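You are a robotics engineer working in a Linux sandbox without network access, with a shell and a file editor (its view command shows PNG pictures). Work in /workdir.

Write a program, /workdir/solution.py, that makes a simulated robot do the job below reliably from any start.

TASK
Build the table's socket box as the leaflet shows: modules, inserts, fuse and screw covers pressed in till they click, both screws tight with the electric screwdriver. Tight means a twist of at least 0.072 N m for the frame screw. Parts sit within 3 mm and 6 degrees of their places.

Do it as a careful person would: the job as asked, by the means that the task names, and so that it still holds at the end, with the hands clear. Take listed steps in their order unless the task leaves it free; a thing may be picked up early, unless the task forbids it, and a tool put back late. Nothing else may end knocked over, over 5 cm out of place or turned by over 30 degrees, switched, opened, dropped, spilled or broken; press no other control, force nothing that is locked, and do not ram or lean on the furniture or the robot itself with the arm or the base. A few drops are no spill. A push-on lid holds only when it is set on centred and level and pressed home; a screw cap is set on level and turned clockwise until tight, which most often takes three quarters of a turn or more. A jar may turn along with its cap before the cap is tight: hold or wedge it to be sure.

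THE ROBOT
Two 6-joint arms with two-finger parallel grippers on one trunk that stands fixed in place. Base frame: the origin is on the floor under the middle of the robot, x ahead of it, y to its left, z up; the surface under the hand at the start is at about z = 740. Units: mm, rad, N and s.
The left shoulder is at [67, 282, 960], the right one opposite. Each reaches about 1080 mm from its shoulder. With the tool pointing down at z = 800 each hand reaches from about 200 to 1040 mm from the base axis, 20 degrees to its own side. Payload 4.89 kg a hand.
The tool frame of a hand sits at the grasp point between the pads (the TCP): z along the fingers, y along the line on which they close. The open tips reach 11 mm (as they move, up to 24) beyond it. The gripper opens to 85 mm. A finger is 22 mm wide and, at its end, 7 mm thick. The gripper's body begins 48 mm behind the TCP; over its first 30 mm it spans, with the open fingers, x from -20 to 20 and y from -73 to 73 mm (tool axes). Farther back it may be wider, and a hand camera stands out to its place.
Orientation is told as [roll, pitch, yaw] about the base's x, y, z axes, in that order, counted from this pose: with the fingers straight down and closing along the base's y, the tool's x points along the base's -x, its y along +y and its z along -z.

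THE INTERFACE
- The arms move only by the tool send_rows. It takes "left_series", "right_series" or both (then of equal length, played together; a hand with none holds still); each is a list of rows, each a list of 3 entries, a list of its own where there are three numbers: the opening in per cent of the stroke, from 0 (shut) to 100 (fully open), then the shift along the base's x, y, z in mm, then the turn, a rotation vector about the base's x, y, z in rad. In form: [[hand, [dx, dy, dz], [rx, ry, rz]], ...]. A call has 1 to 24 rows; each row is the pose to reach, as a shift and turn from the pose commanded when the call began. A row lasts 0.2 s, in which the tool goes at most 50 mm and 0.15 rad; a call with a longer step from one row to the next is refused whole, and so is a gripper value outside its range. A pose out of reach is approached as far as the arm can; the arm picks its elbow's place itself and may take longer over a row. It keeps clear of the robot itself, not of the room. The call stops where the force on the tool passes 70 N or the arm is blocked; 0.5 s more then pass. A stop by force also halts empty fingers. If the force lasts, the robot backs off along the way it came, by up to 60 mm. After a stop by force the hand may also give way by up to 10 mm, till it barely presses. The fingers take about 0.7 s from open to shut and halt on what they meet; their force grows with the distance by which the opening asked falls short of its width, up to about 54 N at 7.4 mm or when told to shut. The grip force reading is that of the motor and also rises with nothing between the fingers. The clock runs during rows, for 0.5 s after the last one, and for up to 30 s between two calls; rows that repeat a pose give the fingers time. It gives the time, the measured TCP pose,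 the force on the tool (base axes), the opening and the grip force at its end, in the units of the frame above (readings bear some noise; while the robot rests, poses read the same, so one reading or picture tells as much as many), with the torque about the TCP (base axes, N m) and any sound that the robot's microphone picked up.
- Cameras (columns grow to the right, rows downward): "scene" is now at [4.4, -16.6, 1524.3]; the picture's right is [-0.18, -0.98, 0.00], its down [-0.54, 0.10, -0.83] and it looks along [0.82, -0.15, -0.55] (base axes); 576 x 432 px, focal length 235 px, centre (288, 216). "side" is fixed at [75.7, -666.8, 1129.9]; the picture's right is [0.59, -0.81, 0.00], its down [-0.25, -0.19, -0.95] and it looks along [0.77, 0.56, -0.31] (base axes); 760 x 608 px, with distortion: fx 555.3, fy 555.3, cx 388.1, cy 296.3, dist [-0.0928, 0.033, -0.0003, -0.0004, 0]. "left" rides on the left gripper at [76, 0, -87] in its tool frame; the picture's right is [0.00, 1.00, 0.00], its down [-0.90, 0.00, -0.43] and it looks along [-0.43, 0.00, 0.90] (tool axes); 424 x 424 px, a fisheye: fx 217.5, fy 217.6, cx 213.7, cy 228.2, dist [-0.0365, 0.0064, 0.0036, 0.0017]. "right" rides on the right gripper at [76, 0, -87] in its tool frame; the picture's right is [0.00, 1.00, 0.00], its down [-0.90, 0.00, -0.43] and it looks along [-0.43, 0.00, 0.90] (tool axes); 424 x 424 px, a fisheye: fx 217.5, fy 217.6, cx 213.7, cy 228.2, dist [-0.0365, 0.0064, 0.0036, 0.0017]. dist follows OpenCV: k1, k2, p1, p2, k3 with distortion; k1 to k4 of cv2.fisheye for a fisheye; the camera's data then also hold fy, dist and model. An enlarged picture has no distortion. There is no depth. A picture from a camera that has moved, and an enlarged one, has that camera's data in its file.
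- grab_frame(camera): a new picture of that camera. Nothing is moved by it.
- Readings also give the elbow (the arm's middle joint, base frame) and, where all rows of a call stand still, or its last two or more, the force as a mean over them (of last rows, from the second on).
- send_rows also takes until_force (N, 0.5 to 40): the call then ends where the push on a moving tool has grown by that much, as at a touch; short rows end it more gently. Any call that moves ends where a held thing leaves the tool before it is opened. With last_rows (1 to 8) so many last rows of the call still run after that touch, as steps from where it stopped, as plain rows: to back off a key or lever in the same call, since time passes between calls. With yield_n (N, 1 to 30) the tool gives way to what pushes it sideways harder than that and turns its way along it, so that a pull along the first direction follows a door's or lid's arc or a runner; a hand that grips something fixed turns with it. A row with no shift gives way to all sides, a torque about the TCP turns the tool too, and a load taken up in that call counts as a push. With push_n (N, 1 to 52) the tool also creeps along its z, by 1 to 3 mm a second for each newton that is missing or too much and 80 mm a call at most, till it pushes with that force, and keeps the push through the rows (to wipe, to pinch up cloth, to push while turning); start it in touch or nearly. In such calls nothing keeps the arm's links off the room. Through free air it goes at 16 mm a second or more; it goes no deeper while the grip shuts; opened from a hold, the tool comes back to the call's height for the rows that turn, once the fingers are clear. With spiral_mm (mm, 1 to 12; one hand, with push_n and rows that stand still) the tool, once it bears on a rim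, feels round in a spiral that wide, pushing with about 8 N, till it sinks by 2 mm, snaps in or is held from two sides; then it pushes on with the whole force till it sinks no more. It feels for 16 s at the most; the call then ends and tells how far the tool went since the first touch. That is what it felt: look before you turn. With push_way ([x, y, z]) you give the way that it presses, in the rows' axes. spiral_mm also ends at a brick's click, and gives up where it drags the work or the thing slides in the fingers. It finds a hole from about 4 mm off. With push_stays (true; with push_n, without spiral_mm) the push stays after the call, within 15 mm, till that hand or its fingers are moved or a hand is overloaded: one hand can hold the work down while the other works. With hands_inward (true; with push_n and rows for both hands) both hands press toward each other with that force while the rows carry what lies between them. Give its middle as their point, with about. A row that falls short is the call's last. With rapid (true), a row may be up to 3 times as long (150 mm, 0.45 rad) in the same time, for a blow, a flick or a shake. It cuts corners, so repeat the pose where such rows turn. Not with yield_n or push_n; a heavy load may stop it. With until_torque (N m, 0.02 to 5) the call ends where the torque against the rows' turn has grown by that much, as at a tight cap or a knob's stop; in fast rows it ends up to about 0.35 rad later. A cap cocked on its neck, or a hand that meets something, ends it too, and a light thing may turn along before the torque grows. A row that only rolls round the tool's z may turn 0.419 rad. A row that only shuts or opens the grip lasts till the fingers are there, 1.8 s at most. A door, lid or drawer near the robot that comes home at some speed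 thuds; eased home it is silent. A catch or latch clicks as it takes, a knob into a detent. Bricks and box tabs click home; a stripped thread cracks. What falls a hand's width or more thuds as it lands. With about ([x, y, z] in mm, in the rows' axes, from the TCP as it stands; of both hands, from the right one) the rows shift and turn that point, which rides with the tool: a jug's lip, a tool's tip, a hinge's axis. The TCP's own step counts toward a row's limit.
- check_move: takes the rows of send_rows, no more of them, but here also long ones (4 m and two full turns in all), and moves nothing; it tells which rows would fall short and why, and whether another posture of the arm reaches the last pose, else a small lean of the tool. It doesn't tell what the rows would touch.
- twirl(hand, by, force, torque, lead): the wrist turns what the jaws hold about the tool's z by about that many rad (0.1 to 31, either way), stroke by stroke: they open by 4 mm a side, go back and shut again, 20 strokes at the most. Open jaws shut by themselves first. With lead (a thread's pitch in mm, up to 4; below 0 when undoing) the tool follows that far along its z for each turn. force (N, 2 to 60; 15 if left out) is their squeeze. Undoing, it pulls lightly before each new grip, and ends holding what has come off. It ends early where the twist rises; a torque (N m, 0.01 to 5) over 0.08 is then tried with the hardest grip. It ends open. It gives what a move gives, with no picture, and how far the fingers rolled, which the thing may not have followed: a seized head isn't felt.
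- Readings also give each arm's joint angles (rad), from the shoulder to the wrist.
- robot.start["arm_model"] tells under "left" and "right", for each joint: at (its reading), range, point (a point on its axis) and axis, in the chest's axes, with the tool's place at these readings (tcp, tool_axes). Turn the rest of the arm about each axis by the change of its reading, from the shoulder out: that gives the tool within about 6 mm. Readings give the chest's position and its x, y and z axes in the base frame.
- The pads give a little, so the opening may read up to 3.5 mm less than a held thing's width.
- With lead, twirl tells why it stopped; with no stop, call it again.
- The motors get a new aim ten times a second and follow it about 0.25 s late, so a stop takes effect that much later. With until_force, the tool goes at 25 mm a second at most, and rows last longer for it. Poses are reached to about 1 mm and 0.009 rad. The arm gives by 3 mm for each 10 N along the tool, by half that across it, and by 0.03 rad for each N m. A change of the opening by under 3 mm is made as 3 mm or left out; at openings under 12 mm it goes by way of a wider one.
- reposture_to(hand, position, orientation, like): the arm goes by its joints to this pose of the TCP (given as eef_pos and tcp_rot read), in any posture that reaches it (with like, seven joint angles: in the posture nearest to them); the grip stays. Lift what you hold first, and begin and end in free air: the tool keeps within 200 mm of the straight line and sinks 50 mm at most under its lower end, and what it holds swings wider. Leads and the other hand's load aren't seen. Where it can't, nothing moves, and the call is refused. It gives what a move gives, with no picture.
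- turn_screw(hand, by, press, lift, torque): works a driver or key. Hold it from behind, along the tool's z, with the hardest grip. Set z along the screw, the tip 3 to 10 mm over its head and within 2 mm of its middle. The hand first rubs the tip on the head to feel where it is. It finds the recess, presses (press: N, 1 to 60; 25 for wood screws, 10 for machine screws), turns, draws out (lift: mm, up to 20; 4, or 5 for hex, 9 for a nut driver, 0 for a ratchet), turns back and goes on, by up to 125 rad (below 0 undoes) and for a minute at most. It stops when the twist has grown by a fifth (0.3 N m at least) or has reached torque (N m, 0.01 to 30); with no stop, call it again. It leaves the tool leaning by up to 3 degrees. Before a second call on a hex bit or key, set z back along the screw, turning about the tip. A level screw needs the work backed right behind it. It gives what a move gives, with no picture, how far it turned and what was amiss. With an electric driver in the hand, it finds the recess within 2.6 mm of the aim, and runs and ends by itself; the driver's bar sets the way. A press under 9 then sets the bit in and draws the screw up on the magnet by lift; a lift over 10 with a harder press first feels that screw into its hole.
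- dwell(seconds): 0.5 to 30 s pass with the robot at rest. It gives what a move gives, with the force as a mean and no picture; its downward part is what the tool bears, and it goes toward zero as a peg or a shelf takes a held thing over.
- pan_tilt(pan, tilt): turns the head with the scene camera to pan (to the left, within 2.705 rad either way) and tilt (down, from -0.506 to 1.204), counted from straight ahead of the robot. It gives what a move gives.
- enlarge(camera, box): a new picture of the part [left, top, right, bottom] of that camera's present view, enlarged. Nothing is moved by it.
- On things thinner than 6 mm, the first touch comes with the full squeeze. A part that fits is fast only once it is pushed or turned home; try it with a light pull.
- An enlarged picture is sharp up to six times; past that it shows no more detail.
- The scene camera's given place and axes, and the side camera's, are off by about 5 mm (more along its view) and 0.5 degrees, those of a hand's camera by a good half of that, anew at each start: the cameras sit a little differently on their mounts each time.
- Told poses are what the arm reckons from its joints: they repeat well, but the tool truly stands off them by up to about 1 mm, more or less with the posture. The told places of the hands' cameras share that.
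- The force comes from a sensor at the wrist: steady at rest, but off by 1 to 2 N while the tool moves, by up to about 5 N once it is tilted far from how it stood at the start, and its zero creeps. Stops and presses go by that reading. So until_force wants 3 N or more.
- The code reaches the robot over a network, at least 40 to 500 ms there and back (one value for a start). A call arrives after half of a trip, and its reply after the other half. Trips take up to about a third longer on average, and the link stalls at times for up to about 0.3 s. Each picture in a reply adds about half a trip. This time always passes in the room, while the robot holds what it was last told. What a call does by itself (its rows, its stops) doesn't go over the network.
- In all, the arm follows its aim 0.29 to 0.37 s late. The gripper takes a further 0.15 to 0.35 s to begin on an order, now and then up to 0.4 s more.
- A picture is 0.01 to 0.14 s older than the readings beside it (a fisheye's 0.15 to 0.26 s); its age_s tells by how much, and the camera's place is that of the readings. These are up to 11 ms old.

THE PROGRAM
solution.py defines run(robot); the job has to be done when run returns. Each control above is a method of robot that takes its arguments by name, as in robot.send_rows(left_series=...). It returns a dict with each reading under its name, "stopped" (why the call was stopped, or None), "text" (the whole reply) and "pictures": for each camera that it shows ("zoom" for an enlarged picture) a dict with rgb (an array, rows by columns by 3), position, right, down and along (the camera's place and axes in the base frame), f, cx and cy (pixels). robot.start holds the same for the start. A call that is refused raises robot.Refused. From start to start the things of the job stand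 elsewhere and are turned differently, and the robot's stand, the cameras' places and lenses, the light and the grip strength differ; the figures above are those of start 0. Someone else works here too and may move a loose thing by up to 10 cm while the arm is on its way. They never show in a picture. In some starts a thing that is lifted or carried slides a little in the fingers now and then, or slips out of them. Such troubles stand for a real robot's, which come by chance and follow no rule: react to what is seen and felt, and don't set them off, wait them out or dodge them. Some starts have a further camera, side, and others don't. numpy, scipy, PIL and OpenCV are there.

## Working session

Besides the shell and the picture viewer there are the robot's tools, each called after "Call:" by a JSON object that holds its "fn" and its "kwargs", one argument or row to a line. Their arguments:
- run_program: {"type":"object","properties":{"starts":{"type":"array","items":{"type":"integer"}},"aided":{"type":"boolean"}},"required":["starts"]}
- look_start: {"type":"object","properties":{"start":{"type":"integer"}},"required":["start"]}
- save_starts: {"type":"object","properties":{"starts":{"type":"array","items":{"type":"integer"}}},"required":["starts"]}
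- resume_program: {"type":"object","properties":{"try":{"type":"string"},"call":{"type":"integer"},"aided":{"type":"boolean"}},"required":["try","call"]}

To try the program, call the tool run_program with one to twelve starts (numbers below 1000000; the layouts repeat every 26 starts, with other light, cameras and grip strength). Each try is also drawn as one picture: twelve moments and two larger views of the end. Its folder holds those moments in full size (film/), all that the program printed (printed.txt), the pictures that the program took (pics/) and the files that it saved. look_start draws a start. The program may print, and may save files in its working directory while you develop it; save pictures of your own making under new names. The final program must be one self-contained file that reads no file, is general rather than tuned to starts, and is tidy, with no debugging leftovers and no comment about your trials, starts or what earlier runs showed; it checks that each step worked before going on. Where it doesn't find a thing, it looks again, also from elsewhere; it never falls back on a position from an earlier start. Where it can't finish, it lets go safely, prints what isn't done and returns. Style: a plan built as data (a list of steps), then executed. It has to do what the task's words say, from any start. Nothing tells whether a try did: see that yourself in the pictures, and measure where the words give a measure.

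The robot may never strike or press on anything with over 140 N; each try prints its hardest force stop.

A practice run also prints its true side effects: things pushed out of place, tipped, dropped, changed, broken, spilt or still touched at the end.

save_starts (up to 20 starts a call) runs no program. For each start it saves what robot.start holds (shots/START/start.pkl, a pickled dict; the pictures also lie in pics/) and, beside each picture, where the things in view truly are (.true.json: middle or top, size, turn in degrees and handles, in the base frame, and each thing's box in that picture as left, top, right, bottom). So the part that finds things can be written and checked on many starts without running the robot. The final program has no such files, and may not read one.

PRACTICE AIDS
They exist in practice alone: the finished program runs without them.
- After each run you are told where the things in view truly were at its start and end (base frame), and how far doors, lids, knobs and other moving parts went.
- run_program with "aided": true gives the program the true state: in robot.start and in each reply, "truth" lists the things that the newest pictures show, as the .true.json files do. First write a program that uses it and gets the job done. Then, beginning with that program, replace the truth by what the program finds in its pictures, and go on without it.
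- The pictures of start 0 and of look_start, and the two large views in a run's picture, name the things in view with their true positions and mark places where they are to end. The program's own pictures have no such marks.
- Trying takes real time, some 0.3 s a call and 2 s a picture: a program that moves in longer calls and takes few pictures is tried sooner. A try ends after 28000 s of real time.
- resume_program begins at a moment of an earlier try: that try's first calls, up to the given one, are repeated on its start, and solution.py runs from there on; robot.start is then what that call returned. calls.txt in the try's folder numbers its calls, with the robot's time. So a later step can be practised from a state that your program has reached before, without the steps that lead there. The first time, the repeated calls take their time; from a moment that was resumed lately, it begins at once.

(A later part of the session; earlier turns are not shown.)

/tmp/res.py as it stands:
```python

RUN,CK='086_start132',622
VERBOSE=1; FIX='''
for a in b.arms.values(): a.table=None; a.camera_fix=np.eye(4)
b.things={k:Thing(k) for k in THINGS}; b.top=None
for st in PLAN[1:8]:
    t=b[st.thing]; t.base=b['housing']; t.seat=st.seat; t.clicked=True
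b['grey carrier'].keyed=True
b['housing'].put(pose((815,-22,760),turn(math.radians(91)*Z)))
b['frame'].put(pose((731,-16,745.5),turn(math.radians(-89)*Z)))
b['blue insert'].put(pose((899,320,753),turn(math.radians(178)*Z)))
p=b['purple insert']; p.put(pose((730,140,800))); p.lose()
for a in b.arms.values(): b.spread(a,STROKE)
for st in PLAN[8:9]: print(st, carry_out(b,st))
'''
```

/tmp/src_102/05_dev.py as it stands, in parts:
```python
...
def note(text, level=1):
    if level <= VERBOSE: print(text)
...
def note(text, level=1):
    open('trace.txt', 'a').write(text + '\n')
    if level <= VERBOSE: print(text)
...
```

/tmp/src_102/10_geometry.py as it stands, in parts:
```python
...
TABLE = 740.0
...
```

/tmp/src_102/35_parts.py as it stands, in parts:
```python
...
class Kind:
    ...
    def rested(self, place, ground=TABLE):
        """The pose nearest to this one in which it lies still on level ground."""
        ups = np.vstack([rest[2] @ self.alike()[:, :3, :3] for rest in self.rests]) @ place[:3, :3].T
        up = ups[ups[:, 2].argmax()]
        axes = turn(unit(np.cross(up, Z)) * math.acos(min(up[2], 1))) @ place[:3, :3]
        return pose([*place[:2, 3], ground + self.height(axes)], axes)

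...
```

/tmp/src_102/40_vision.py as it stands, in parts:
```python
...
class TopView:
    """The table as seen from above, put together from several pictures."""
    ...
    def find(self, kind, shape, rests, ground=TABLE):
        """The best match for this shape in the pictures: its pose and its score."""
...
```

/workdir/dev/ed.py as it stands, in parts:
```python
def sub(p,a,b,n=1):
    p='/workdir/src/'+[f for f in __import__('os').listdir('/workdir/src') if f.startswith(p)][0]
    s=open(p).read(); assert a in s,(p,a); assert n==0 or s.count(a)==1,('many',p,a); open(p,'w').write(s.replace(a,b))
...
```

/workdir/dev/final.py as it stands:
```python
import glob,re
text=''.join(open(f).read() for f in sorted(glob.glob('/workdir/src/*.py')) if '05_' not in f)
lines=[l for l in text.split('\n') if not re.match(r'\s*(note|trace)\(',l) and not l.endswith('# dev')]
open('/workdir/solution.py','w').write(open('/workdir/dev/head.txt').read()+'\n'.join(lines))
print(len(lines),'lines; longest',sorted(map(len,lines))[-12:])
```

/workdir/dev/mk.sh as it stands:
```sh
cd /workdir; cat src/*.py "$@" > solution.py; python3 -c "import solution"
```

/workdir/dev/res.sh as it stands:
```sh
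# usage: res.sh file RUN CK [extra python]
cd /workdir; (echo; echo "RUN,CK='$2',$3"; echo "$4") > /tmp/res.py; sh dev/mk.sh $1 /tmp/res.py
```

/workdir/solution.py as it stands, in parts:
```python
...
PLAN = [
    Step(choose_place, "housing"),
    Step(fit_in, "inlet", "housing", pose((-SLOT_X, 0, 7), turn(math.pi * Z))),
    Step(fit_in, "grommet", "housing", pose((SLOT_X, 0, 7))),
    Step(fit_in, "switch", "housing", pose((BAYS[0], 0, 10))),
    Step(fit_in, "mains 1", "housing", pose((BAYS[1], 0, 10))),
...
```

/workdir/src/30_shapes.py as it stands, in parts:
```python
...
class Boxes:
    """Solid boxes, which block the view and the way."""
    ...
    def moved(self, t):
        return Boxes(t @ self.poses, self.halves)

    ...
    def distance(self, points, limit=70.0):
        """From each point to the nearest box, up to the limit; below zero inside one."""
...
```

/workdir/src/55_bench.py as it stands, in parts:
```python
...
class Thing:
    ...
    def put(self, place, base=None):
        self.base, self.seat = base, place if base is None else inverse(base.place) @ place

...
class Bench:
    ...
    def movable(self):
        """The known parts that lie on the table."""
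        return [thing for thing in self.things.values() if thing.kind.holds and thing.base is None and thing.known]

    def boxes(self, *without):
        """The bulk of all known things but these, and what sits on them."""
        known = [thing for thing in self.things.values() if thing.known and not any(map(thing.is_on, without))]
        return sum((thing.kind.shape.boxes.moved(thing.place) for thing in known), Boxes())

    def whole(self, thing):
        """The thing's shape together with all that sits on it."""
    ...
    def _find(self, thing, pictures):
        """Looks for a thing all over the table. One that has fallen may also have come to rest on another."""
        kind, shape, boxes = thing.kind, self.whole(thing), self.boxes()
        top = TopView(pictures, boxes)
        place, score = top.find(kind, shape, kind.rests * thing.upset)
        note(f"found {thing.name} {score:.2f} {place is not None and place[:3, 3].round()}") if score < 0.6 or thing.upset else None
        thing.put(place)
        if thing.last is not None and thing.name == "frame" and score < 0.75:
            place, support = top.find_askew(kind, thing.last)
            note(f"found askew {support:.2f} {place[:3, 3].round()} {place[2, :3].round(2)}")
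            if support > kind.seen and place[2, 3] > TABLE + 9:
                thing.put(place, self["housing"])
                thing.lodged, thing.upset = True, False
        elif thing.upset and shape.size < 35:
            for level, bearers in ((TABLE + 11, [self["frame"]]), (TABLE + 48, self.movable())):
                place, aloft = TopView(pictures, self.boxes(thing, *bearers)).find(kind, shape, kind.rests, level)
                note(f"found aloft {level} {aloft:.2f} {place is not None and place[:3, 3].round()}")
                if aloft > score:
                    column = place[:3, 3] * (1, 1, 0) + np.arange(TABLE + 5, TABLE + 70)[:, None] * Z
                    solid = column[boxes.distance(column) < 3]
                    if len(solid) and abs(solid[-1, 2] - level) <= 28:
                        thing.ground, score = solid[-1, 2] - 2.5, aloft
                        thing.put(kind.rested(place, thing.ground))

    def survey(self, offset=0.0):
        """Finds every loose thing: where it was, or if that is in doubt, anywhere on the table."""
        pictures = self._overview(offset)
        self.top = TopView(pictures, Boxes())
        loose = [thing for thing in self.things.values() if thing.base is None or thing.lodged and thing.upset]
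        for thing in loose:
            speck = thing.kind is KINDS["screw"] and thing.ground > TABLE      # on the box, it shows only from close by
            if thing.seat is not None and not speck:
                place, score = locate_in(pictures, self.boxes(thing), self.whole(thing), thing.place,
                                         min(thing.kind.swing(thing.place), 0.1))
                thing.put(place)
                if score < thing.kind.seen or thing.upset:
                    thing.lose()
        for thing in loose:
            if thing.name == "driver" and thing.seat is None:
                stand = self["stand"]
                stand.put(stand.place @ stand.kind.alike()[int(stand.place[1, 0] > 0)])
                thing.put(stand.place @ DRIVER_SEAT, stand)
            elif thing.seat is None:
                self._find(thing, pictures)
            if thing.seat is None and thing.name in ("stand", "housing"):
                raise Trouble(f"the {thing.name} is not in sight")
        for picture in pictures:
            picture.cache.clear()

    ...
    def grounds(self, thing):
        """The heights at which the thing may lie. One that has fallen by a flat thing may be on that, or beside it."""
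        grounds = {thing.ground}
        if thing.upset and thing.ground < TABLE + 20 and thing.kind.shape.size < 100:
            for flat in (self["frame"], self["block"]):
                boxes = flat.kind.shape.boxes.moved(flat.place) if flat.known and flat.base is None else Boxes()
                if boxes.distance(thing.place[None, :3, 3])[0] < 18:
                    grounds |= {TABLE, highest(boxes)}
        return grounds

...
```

View /workdir/pics/m.png

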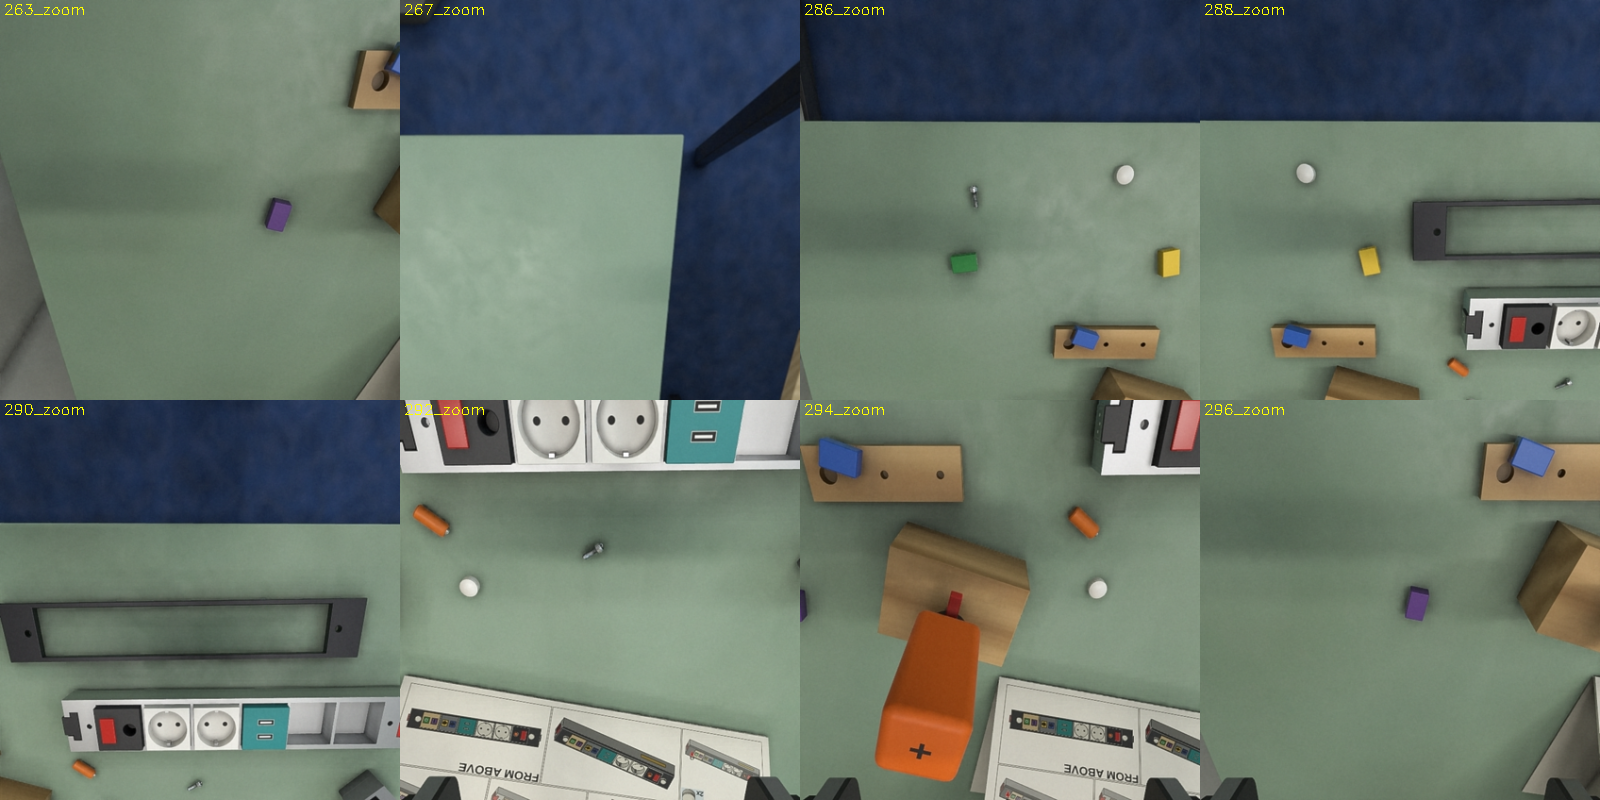

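```bash
cd /workdir; cat > /tmp/e.py <<'EOF'
exec(open('/workdir/dev/ed.py').read())
sub('55', '((TABLE + 11, [self["frame"]]), (TABLE + 48, self.movable()))', '((TABLE + 13, self.flat()), (TABLE + 48, self.movable()))')
sub('55', '''    def boxes(self, *without):
''', '''    def flat(self):
        """The things that lie so flat on the table that a fallen part may come to rest on them."""
        return [thing for thing in (self["frame"], self["block"]) if thing.base is None and thing.known]

    def boxes(self, *without):
''')
sub('55', '''            for flat in (self["frame"], self["block"]):
                boxes = flat.kind.shape.boxes.moved(flat.place) if flat.known and flat.base is None else Boxes()
''', '''            for boxes in (flat.kind.shape.boxes.moved(flat.place) for flat in self.flat()):
''')
EOF
python3 /tmp/e.py; grep enlarge runs/105_start150/calls.txt | awk '{print $1":"$2}' | sed -n 44,62p | tr '\n' ' '; sed -n 200,214p runs/105_start150/calls.txt | tr '\n' ';'; grep -n "def grounds" -A9 src/55_bench.py
```

```text
222:467.8 224:470.4 228:478.7 230:481.1 232:483.5 234:485.8 236:488.2 238:490.6 240:503.9 245:514.4 247:516.8 249:519.2 251:521.4 253:523.9 255:526.4 258:532.5 260:535.0 262:537.4 264:539.6 200 432.4 s send_rows;201 432.7 s enlarge;202 434.3 s send_rows;203 438.6 s send_rows;204 440.5 s send_rows;205 441.8 s send_rows;206 443.5 s send_rows;207 445.0 s send_rows;208 448.9 s send_rows;209 450.0 s send_rows;210 451.7 s send_rows;211 453.0 s send_rows;212 455.2 s send_rows;213 457.9 s send_rows;214 458.2 s enlarge;245:    def grounds(self, thing):
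246-        """The heights at which the thing may lie. One that has fallen by a flat thing may be on that, or beside it."""
247-        grounds = {thing.ground}
248-        if thing.upset and thing.ground < TABLE + 20 and thing.kind.shape.size < 100:
249-            for boxes in (flat.kind.shape.boxes.moved(flat.place) for flat in self.flat()):
250-                if boxes.distance(thing.place[None, :3, 3])[0] < 18:
251-                    grounds |= {TABLE, highest(boxes)}
252-        return grounds
253-
254-    def inspect(self, thing):
```

```bash
cd /workdir; sh dev/res.sh dev/r5.py 086_start132 622 "VERBOSE=1; FIX='''
for a in b.arms.values(): a.table=None; a.camera_fix=np.eye(4)
b.things={k:Thing(k) for k in THINGS}; b.top=None
for st in PLAN[1:7]:
    t=b[st.thing]; t.base=b['housing']; t.seat=st.seat; t.clicked=True
b['housing'].put(pose((791,-4,760),turn(math.radians(91)*Z)))
p=b['blue insert']; p.put(pose((810,-370,800))); p.lose()
for a in b.arms.values(): b.spread(a,STROKE)
b.survey(0)
pics=b._overview(0)
for n in ('yellow insert','green insert','purple insert','fuse','cover 1','cover 2','screw 1','screw 2'):
    t=b[n]; was=t.place; t.lose(); b._find(t,pics); print('  =>',n,t.ground,t.known and (t.place-was)[:3,3].round()); t.put(was); t.upset=False; t.last=None; t.ground=TABLE
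for st in PLAN[7:8]: print(st, carry_out(b,st))
'''"
```

```text
(no output)
```

Call:
{"fn": "resume_program", "kwargs": {
  "try": "runs/105_start150",
  "call": 213,
  "aided": true
}}

```text
start 150: the program ran to its end; ended at 801 s after 139 calls; force stops 0; side effects: none; picture: runs/106_start150/film.png
truly, at the start (base frame, mm): socket box housing middle [791.0, -4.0, 760.0], turned 91.0 degrees; power inlet middle [888.0, -93.0, 753.0], turned -174.0 degrees; cable grommet middle [624.0, -105.0, 753.0], turned 90.0 degrees; trim frame middle [703.0, -62.0, 745.0], turned -89.0 degrees; switch module middle [797.0, 235.0, 763.0], turned 20.0 degrees; mains module middle [891.0, 35.0, 762.0], turned 124.0 degrees; mains module middle [737.0, 396.0, 762.0], turned -117.0 degrees; charger module middle [710.0, 259.0, 762.0], turned 140.0 degrees; grey jack carrier middle [893.0, 159.0, 762.0], turned -135.0 degrees; beige jack carrier middle [956.0, 365.0, 762.0], turned -161.0 degrees; blue network insert middle [853.0, -528.0, 747.0], turned -45.0 degrees; yellow network insert middle [734.0, -285.0, 747.0], turned -169.0 degrees; purple video insert middle [930.0, -445.0, 747.0], turned 168.0 degrees; green audio insert middle [736.0, -498.0, 747.0], turned -83.0 degrees; fuse carrier middle [860.0, -183.0, 746.0], turned 52.0 degrees; screw cover middle [653.0, -343.0, 745.0], turned -53.0 degrees
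truly, at the end (base frame, mm): socket box housing middle [791.0, -4.0, 760.0], turned 91.0 degrees; power inlet middle [793.0, -178.0, 767.0], turned -89.0 degrees; cable grommet middle [789.0, 169.0, 767.0], turned 91.0 degrees; trim frame middle [703.0, -62.0, 745.0], turned -89.0 degrees; switch module middle [792.0, -127.0, 771.0], turned 91.0 degrees; mains module middle [792.0, -78.0, 770.0], turned 91.0 degrees; mains module middle [791.0, -29.0, 770.0], turned 91.0 degrees; charger module middle [791.0, 20.0, 770.0], turned 91.0 degrees; grey jack carrier middle [790.0, 69.0, 770.0], turned 91.0 degrees; beige jack carrier middle [956.0, 365.0, 762.0], turned -161.0 degrees; blue network insert middle [846.0, 216.0, 753.0], turned 164.0 degrees; yellow network insert middle [734.0, -285.0, 747.0], turned -169.0 degrees; purple video insert middle [930.0, -445.0, 747.0], turned 168.0 degrees; green audio insert middle [736.0, -498.0, 747.0], turned -83.0 degrees; fuse carrier middle [860.0, -183.0, 746.0], turned 52.0 degrees; screw cover middle [653.0, -343.0, 745.0], turned -53.0 degrees
found blue insert 0.00 False
found aloft 753.0 0.90 [ 814. -367.  761.]
found aloft 788.0 0.57 [ 612. -639.  796.]
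found yellow insert 0.93 [ 734. -285.  747.]
found aloft 753.0 0.75 [ 734. -285.  760.]
found aloft 788.0 0.00 False
  => yellow insert 740.0 [-0. -0.  0.]
found green insert 0.85 [ 736. -497.  748.]
found aloft 753.0 0.78 [ 735. -498.  762.]
found aloft 788.0 0.55 [ 731. -498.  796.]
  => green insert 740.0 [ 0. -0. -0.]
found purple insert 0.92 [ 930. -444.  747.]
found aloft 753.0 0.61 [ 927. -443.  760.]
found aloft 788.0 0.00 False
  => purple insert 740.0 [ 0.  0. -0.]
found fuse 0.88 [ 860. -183.  746.]
found aloft 753.0 0.67 [ 857. -188.  759.]
found aloft 788.0 0.00 False
  => fuse 740.0 [-0.  0.  0.]
found cover 1 0.85 [ 915. -164.  745.]
found aloft 753.0 0.61 [ 911. -162.  758.]
found aloft 788.0 0.78 [ 660. -338.  793.]
  => cover 1 740.0 [0. 0. 0.]
found cover 2 0.85 [ 654. -343.  745.]
found aloft 753.0 0.65 [ 654. -345.  758.]
found aloft 788.0 0.78 [ 660. -338.  793.]
  => cover 2 740.0 [ 1. -0. -1.]
found screw 1 0.75 [ 674. -486.  744.]
found aloft 753.0 0.67 [677. -84. 757.]
found aloft 788.0 0.53 [1000. -677.  792.]
  => screw 1 740.0 [0. 1. 0.]
found screw 2 0.75 [883. -49. 744.]
found aloft 753.0 0.67 [677. -84. 757.]
found aloft 788.0 0.53 [1000. -677.  792.]
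  => screw 2 740.0 [1. 1. 0.]
  grounds [(756, np.float64(0.93)), (740, np.float64(0.81)), (755, np.float64(0.93))]
  #2 round blue insert 0.93 lead 5.0 [ 0.  -0.2 -2.3] true-est [0.2 0.6 0.3] tilt 90/90
blue insert: r w17 60>-30 c2.5
  in: touched True sunk 0.2 of 9.2 force [1. 1. 1.] 
  push 0: sunk 8.1 moved [ 0.1  0.2 -7.9]  
  push 0: sunk 8.2 moved [ 0.7  0.4 -0.1]  
  push 3: sunk 8.5 moved [-2.4 -0.9 -0.4]  
  nip left w17 stands 3.00 face 0.9
grey carrier: l w45 0>0 c0.1
  in: touched True sunk 13.8 of 29.2 force [ 0. -0.  1.] 
  press left lean 0: first 18.6, at 30 N -0.1 [-6.  3. 23.] heard: snap
fit carrier the grey carrier True
```

```bash
cd /workdir; grep -h -B1 -A2 "found aloft" runs/0*/trace.txt | grep -v '^      ' | grep -v "^--" | cut -c1-110 | awk '/^found aloft/{a=$0; z=$3; getline n; if (z>0.0) print prev " | " a " | " n} {prev=$0}' | sort -t'|' -k2 | uniq | tail -40
```

```text
found aloft 0.65 [1004. -103.  792.] | found aloft 0.52 [ 975. -730.  798.] | found screw 1 0.71 [1040.  -86.  744.]
found screw 1 0.73 [ 750. -155.  744.] | found aloft 0.56 [ 863. -678.  792.] | found purple insert 0.89 [ 816. -295.  748.]
found aloft 0.51 [824. 258. 797.] | found aloft 0.57 [ 612. -625.  795.] |   #33 inspect grey carrier 0.82 lead 5.0 [ 1.1  0.2 -1.3] true-est [ 0.2 -0.4  1.3] tilt 0/0
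found aloft 0.68 [1010. -100.  792.] | found aloft 0.57 [1004. -725.  798.] | found screw 1 0.69 [1049.   62.  744.]
found cover 1 0.85 [737. -47. 745.] | found aloft 0.58 [809. 212. 796.] | found screw 1 0.80 [717.  63. 744.]
found aloft 0.00 False | found aloft 0.59 [ 612. -610.  795.] |   #39 inspect grey carrier 0.80 lead 5.0 [-0.2  0.4 -3.1] true-est [ 0.1 -1.1  3.1] tilt 0/0
found purple insert 0.77 [ 731. -278.  753.] | found aloft 0.59 [ 726. -289.  801.] |   #57 inspect beige carrier 0.96 lead 5.0 [-0.4  0.3 -1. ] true-est [1.2 0.1 1. ] tilt 0/0
found cover 1 0.93 [737. -47. 745.] | found aloft 0.61 [ 810. -114.  796.] | found screw 1 0.77 [718.  62. 744.]
found aloft 0.68 [728. -48. 796.] | found aloft 0.61 [1012.   80.  792.] |   state [779.  36. 788.] ground 740.0 lodged True
found aloft 0.73 [726. -47. 796.] | found aloft 0.63 [1013.  197.  792.] |   state [791.  38. 767.] ground 740.0 lodged True
found aloft 0.68 [ 913. -549.  792.] | found aloft 0.64 [837. 726. 796.] |   #47 inspect grey carrier 0.86 lead 5.0 [ 1.4  1.1 -2.3] true-est [ 0.3 -1.2  2.3] tilt 0/0
found aloft 0.70 [1012. -720.  792.] | found aloft 0.65 [1004. -103.  792.] | found screw 1 0.67 [1032. -167.  744.]
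found aloft 0.00 False | found aloft 0.67 [ 638. -115.  797.] |   state [791.  38. 767.] ground 740.0 lodged True
found blue insert 0.92 [763. 282. 753.] | found aloft 0.67 [617. 736. 796.] |   #51 inspect grey carrier 0.88 lead 5.0 [ 0.3  0.5 -0.8] true-est [ 0.3 -0.6  0.8] tilt 0/0
found aloft 0.70 [1033.  680.  792.] | found aloft 0.67 [711. 517. 801.] |   #60 inspect beige carrier 0.95 lead 5.0 [ 0.2 -0.9 -0.3] true-est [ 0.6 -0.1  0.3] tilt 0/0
found green insert 0.85 [ 732. -328.  747.] | found aloft 0.68 [ 725. -328.  802.] | found cover 1 0.92 [737. -47. 745.]
found screw 1 0.73 [ 694. -447.  744.] | found aloft 0.68 [ 913. -549.  792.] | found blue insert 0.92 [812. 281. 753.]
found aloft 0.52 [ 975. -730.  798.] | found aloft 0.68 [1010. -100.  792.] | found screw 1 0.69 [1049.   62.  744.]
found cover 1 0.83 [737. -46. 748.] | found aloft 0.68 [728. -48. 796.] | found screw 1 0.74 [718.  63. 744.]
found cover 2 0.89 [ 734. -263.  745.] | found aloft 0.69 [772. -96. 796.] | ck 1025 21 fit in the cover 2
found green insert 0.00 False | found aloft 0.69 [816. -51. 801.] 793.5 |   state [816. -51. 807.] ground 793.5 lodged False
found aloft 0.80 [865.  92. 796.] | found aloft 0.70 [1012. -720.  792.] | found screw 1 0.65 [1038.  -73.  744.]
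found screw 1 0.69 [ 771. -241.  749.] | found aloft 0.70 [1033.  680.  792.] | found purple insert 0.86 [716. 518. 753.]
found green insert 0.00 False | found aloft 0.70 [851. 168. 797.] 791.5 |   state [851. 168. 800.] ground 791.5 lodged False
found aloft 0.77 [847.  61. 796.] | found aloft 0.71 [ 636. -113.  797.] |   #0 inspect frame 0.86 lead 10.0 [ 1.1  0.5 -0.6] true-est [ 0.  -0.7  0.1] tilt 0/0
found aloft 0.00 False | found aloft 0.71 [702.  62. 797.] |   state [791.  37. 767.] ground 740.0 lodged True
found aloft 0.00 False | found aloft 0.72 [ 638. -113.  798.] |   state [774.  39. 802.] ground 740.0 lodged True
found aloft 0.00 False | found aloft 0.72 [1004.  677.  792.] |   state [791.  38. 768.] ground 740.0 lodged True
found green insert 0.00 False | found aloft 0.72 [835.  25. 797.] 791.5 |   state [835.  25. 800.] ground 791.5 lodged False
found green insert 0.00 False | found aloft 0.72 [852. 170. 796.] 791.5 |   state [852. 170. 799.] ground 791.5 lodged False
found aloft 0.61 [ 810. -114.  796.] | found aloft 0.73 [ 633. -116.  797.] |   state [872.  47. 797.] ground 740.0 lodged True
found aloft 0.00 False | found aloft 0.73 [ 637. -115.  797.] |   state [791.  38. 768.] ground 740.0 lodged True
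found cover 1 0.77 [737. -47. 745.] | found aloft 0.73 [726. -47. 796.] | found screw 1 0.81 [717.  64. 744.]
found aloft 0.00 False | found aloft 0.74 [ 636. -114.  798.] |   state [791.  37. 767.] ground 740.0 lodged True
found aloft 0.00 False | found aloft 0.75 [ 638. -115.  798.] |   state [791.  38. 767.] ground 740.0 lodged True
found aloft 0.00 False | found aloft 0.76 [ 642. -113.  797.] | frame: r w12 0>0 c0.6 via [670. 104.] z0
found green insert 0.00 False | found aloft 0.76 [820. -19. 801.] 794.5 |   state [820. -19. 808.] ground 794.5 lodged False
found aloft 0.58 [809. 212. 796.] | found aloft 0.77 [705.  62. 797.] |   state [786.  37. 769.] ground 740.0 lodged True
found cover 1 0.91 [737. -47. 745.] | found aloft 0.77 [847.  61. 796.] | found screw 1 0.75 [717.  63. 744.]
found cover 1 0.81 [ 796. -329.  748.] | found aloft 0.80 [865.  92. 796.] | found screw 1 0.66 [1029. -150.  744.]
```

```bash
cd /workdir; cat > /tmp/e.py <<'EOF'
exec(open('/workdir/dev/ed.py').read())
t=open('/workdir/src/55_bench.py').read()
a=t.index('        elif thing.upset and shape.size < 35:'); b=t.index('    def survey(self')
t=t[:a]+'''        elif thing.upset and shape.size < 50:
            if not self._find_on(self.flat(), TABLE + 13, thing, pictures, max(score, 0.78)) and shape.size < 35:
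                self._find_on(self.movable(), TABLE + 48, thing, pictures, score)

    def _find_on(self, bearers, level, thing, pictures, least):
        """Whether the thing shows on one of the bearers, at about this level and with more than the least score."""
        kind = thing.kind
        place, score = TopView(pictures, self.boxes(thing, *bearers)).find(kind, kind.shape, kind.rests, level)
        note(f"found aloft {level} {score:.2f} {place is not None and place[:3, 3].round()}")
        if score > least:
            column = place[:3, 3] * (1, 1, 0) + np.arange(TABLE + 5, TABLE + 70)[:, None] * Z
            solid = column[self.boxes(thing).distance(column) < 3]
            if len(solid) and abs(solid[-1, 2] - level) <= 28:
                thing.ground = solid[-1, 2] - 2.5
                thing.put(kind.rested(place, thing.ground))
                return True
        return False

'''+t[b:]
t=t.replace('''        kind, shape, boxes = thing.kind, self.whole(thing), self.boxes()
        top = TopView(pictures, boxes)
''','''        kind, shape, top = thing.kind, self.whole(thing), TopView(pictures, self.boxes())
''')
open('/workdir/src/55_bench.py','w').write(t)
EOF
python3 /tmp/e.py; grep -n "def _find(" -A18 src/55_bench.py | grep -v note; sh dev/res.sh dev/r5.py 086_start132 622 "VERBOSE=1; FIX='''
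for a in b.arms.values(): a.table=None; a.camera_fix=np.eye(4)
b.things={k:Thing(k) for k in THINGS}; b.top=None
for st in PLAN[1:7]:
    t=b[st.thing]; t.base=b['housing']; t.seat=st.seat; t.clicked=True
b['housing'].put(pose((791,-4,760),turn(math.radians(91)*Z)))
p=b['blue insert']; p.put(pose((810,-370,800))); p.lose()
for a in b.arms.values(): b.spread(a,STROKE)
b.survey(0); print(p.ground, p.place[:3,3].round(1), b.inspect(p), p.ground, p.place[:3,3].round(1))
pics=b._overview(0)
for n in ('inlet','grommet'):
    t=Thing(n); t.upset=True; b._find(t,pics); print('  => absent',n,t.ground,t.known and t.place[:3,3].round())
for n in ('screw 1','cover 1'):
    t=b[n]; was=t.place; t.lose(); b._find(t,pics); print('  =>',n,t.ground,t.known and (t.place-was)[:3,3].round())
'''"
```

```text
164:    def _find(self, thing, pictures):
165-        """Looks for a thing all over the table. One that has fallen may also have come to rest on another."""
166-        kind, shape, top = thing.kind, self.whole(thing), TopView(pictures, self.boxes())
167-        place, score = top.find(kind, shape, kind.rests * thing.upset)
169-        thing.put(place)
170-        if thing.last is not None and thing.name == "frame" and score < 0.75:
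171-            place, support = top.find_askew(kind, thing.last)
173-            if support > kind.seen and place[2, 3] > TABLE + 9:
174-                thing.put(place, self["housing"])
175-                thing.lodged, thing.upset = True, False
176-        elif thing.upset and shape.size < 50:
177-            if not self._find_on(self.flat(), TABLE + 13, thing, pictures, max(score, 0.78)) and shape.size < 35:
178-                self._find_on(self.movable(), TABLE + 48, thing, pictures, score)
179-
180-    def _find_on(self, bearers, level, thing, pictures, least):
181-        """Whether the thing shows on one of the bearers, at about this level and with more than the least score."""
182-        kind = thing.kind
```

Call:
{"fn": "resume_program", "kwargs": {
  "try": "runs/105_start150",
  "call": 213,
  "aided": true
}}

```text
start 150: the program ran to its end; ended at 593 s after 66 calls; force stops 0; side effects: none; picture: runs/107_start150/film.png
truly, at the start (base frame, mm): socket box housing middle [791.0, -4.0, 760.0], turned 91.0 degrees; power inlet middle [888.0, -93.0, 753.0], turned -174.0 degrees; cable grommet middle [624.0, -105.0, 753.0], turned 90.0 degrees; trim frame middle [703.0, -62.0, 745.0], turned -89.0 degrees; switch module middle [797.0, 235.0, 763.0], turned 20.0 degrees; mains module middle [891.0, 35.0, 762.0], turned 124.0 degrees; mains module middle [737.0, 396.0, 762.0], turned -117.0 degrees; charger module middle [710.0, 259.0, 762.0], turned 140.0 degrees; grey jack carrier middle [893.0, 159.0, 762.0], turned -135.0 degrees; beige jack carrier middle [956.0, 365.0, 762.0], turned -161.0 degrees; blue network insert middle [853.0, -528.0, 747.0], turned -45.0 degrees; yellow network insert middle [734.0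, -285.0, 747.0], turned -169.0 degrees; purple video insert middle [930.0, -445.0, 747.0], turned 168.0 degrees; green audio insert middle [736.0, -498.0, 747.0], turned -83.0 degrees; fuse carrier middle [860.0, -183.0, 746.0], turned 52.0 degrees; screw cover middle [653.0, -343.0, 745.0], turned -53.0 degrees
truly, at the end (base frame, mm): socket box housing middle [791.0, -4.0, 760.0], turned 91.0 degrees; power inlet middle [793.0, -178.0, 767.0], turned -89.0 degrees; cable grommet middle [789.0, 169.0, 767.0], turned 91.0 degrees; trim frame middle [703.0, -62.0, 745.0], turned -89.0 degrees; switch module middle [792.0, -127.0, 771.0], turned 91.0 degrees; mains module middle [792.0, -78.0, 770.0], turned 91.0 degrees; mains module middle [791.0, -29.0, 770.0], turned 91.0 degrees; charger module middle [791.0, 20.0, 770.0], turned 91.0 degrees; grey jack carrier middle [893.0, 159.0, 762.0], turned -135.0 degrees; beige jack carrier middle [956.0, 365.0, 762.0], turned -161.0 degrees; blue network insert middle [814.0, -367.0, 761.0], turned 124.0 degrees; yellow network insert middle [734.0, -285.0, 747.0], turned -169.0 degrees; purple video insert middle [930.0, -445.0, 747.0], turned 168.0 degrees; green audio insert middle [736.0, -498.0, 747.0], turned -83.0 degrees; fuse carrier middle [860.0, -183.0, 746.0], turned 52.0 degrees; screw cover middle [653.0, -343.0, 745.0], turned -53.0 degrees
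found blue insert 0.00 False
found aloft 753.0 0.90 [ 814. -367.  761.]
  grounds [(756, np.float64(0.94)), (740, np.float64(0.81)), (755, np.float64(0.94))]
  #1 round blue insert 0.94 lead 5.0 [ 0.1 -0.1 -2.4] true-est [0.2 0.4 0.4] tilt 90/90
755.5 [ 813.7 -367.3  763. ] True 755.5 [ 813.8 -367.4  763. ]
found inlet 0.00 False
found aloft 753.0 0.69 [687. 104. 762.]
  => absent inlet 740.0 False
found grommet 0.00 False
found aloft 753.0 0.00 False
  => absent grommet 740.0 False
found screw 1 0.80 [883. -50. 744.]
found aloft 753.0 0.68 [677. -55. 757.]
found aloft 788.0 0.54 [ 864. -678.  792.]
  => screw 1 740.0 [-0. -0.  0.]
found cover 1 0.86 [ 915. -164.  745.]
found aloft 753.0 0.55 [ 913. -166.  758.]
found aloft 788.0 0.76 [ 660. -339.  793.]
  => cover 1 740.0 [-0. -0. -0.]
```

```bash
cd /workdir; python3 dev/final.py; python3 dev/unused.py; awk 'length>120{print FILENAME": "FNR": "$0}' solution.py; python3 -c "
exec(open('solution.py').read()); print(len(PLAN))"; grep -n -i "note(\|debug\|# dev\|truth\|pickle" solution.py; cp solution.py dev/final_108.py
```

```text
2667 lines; longest [119, 119, 119, 119, 119, 119, 119, 120, 120, 120, 120, 120]
unused name run
attrs never read set()
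undefined set()
22
```

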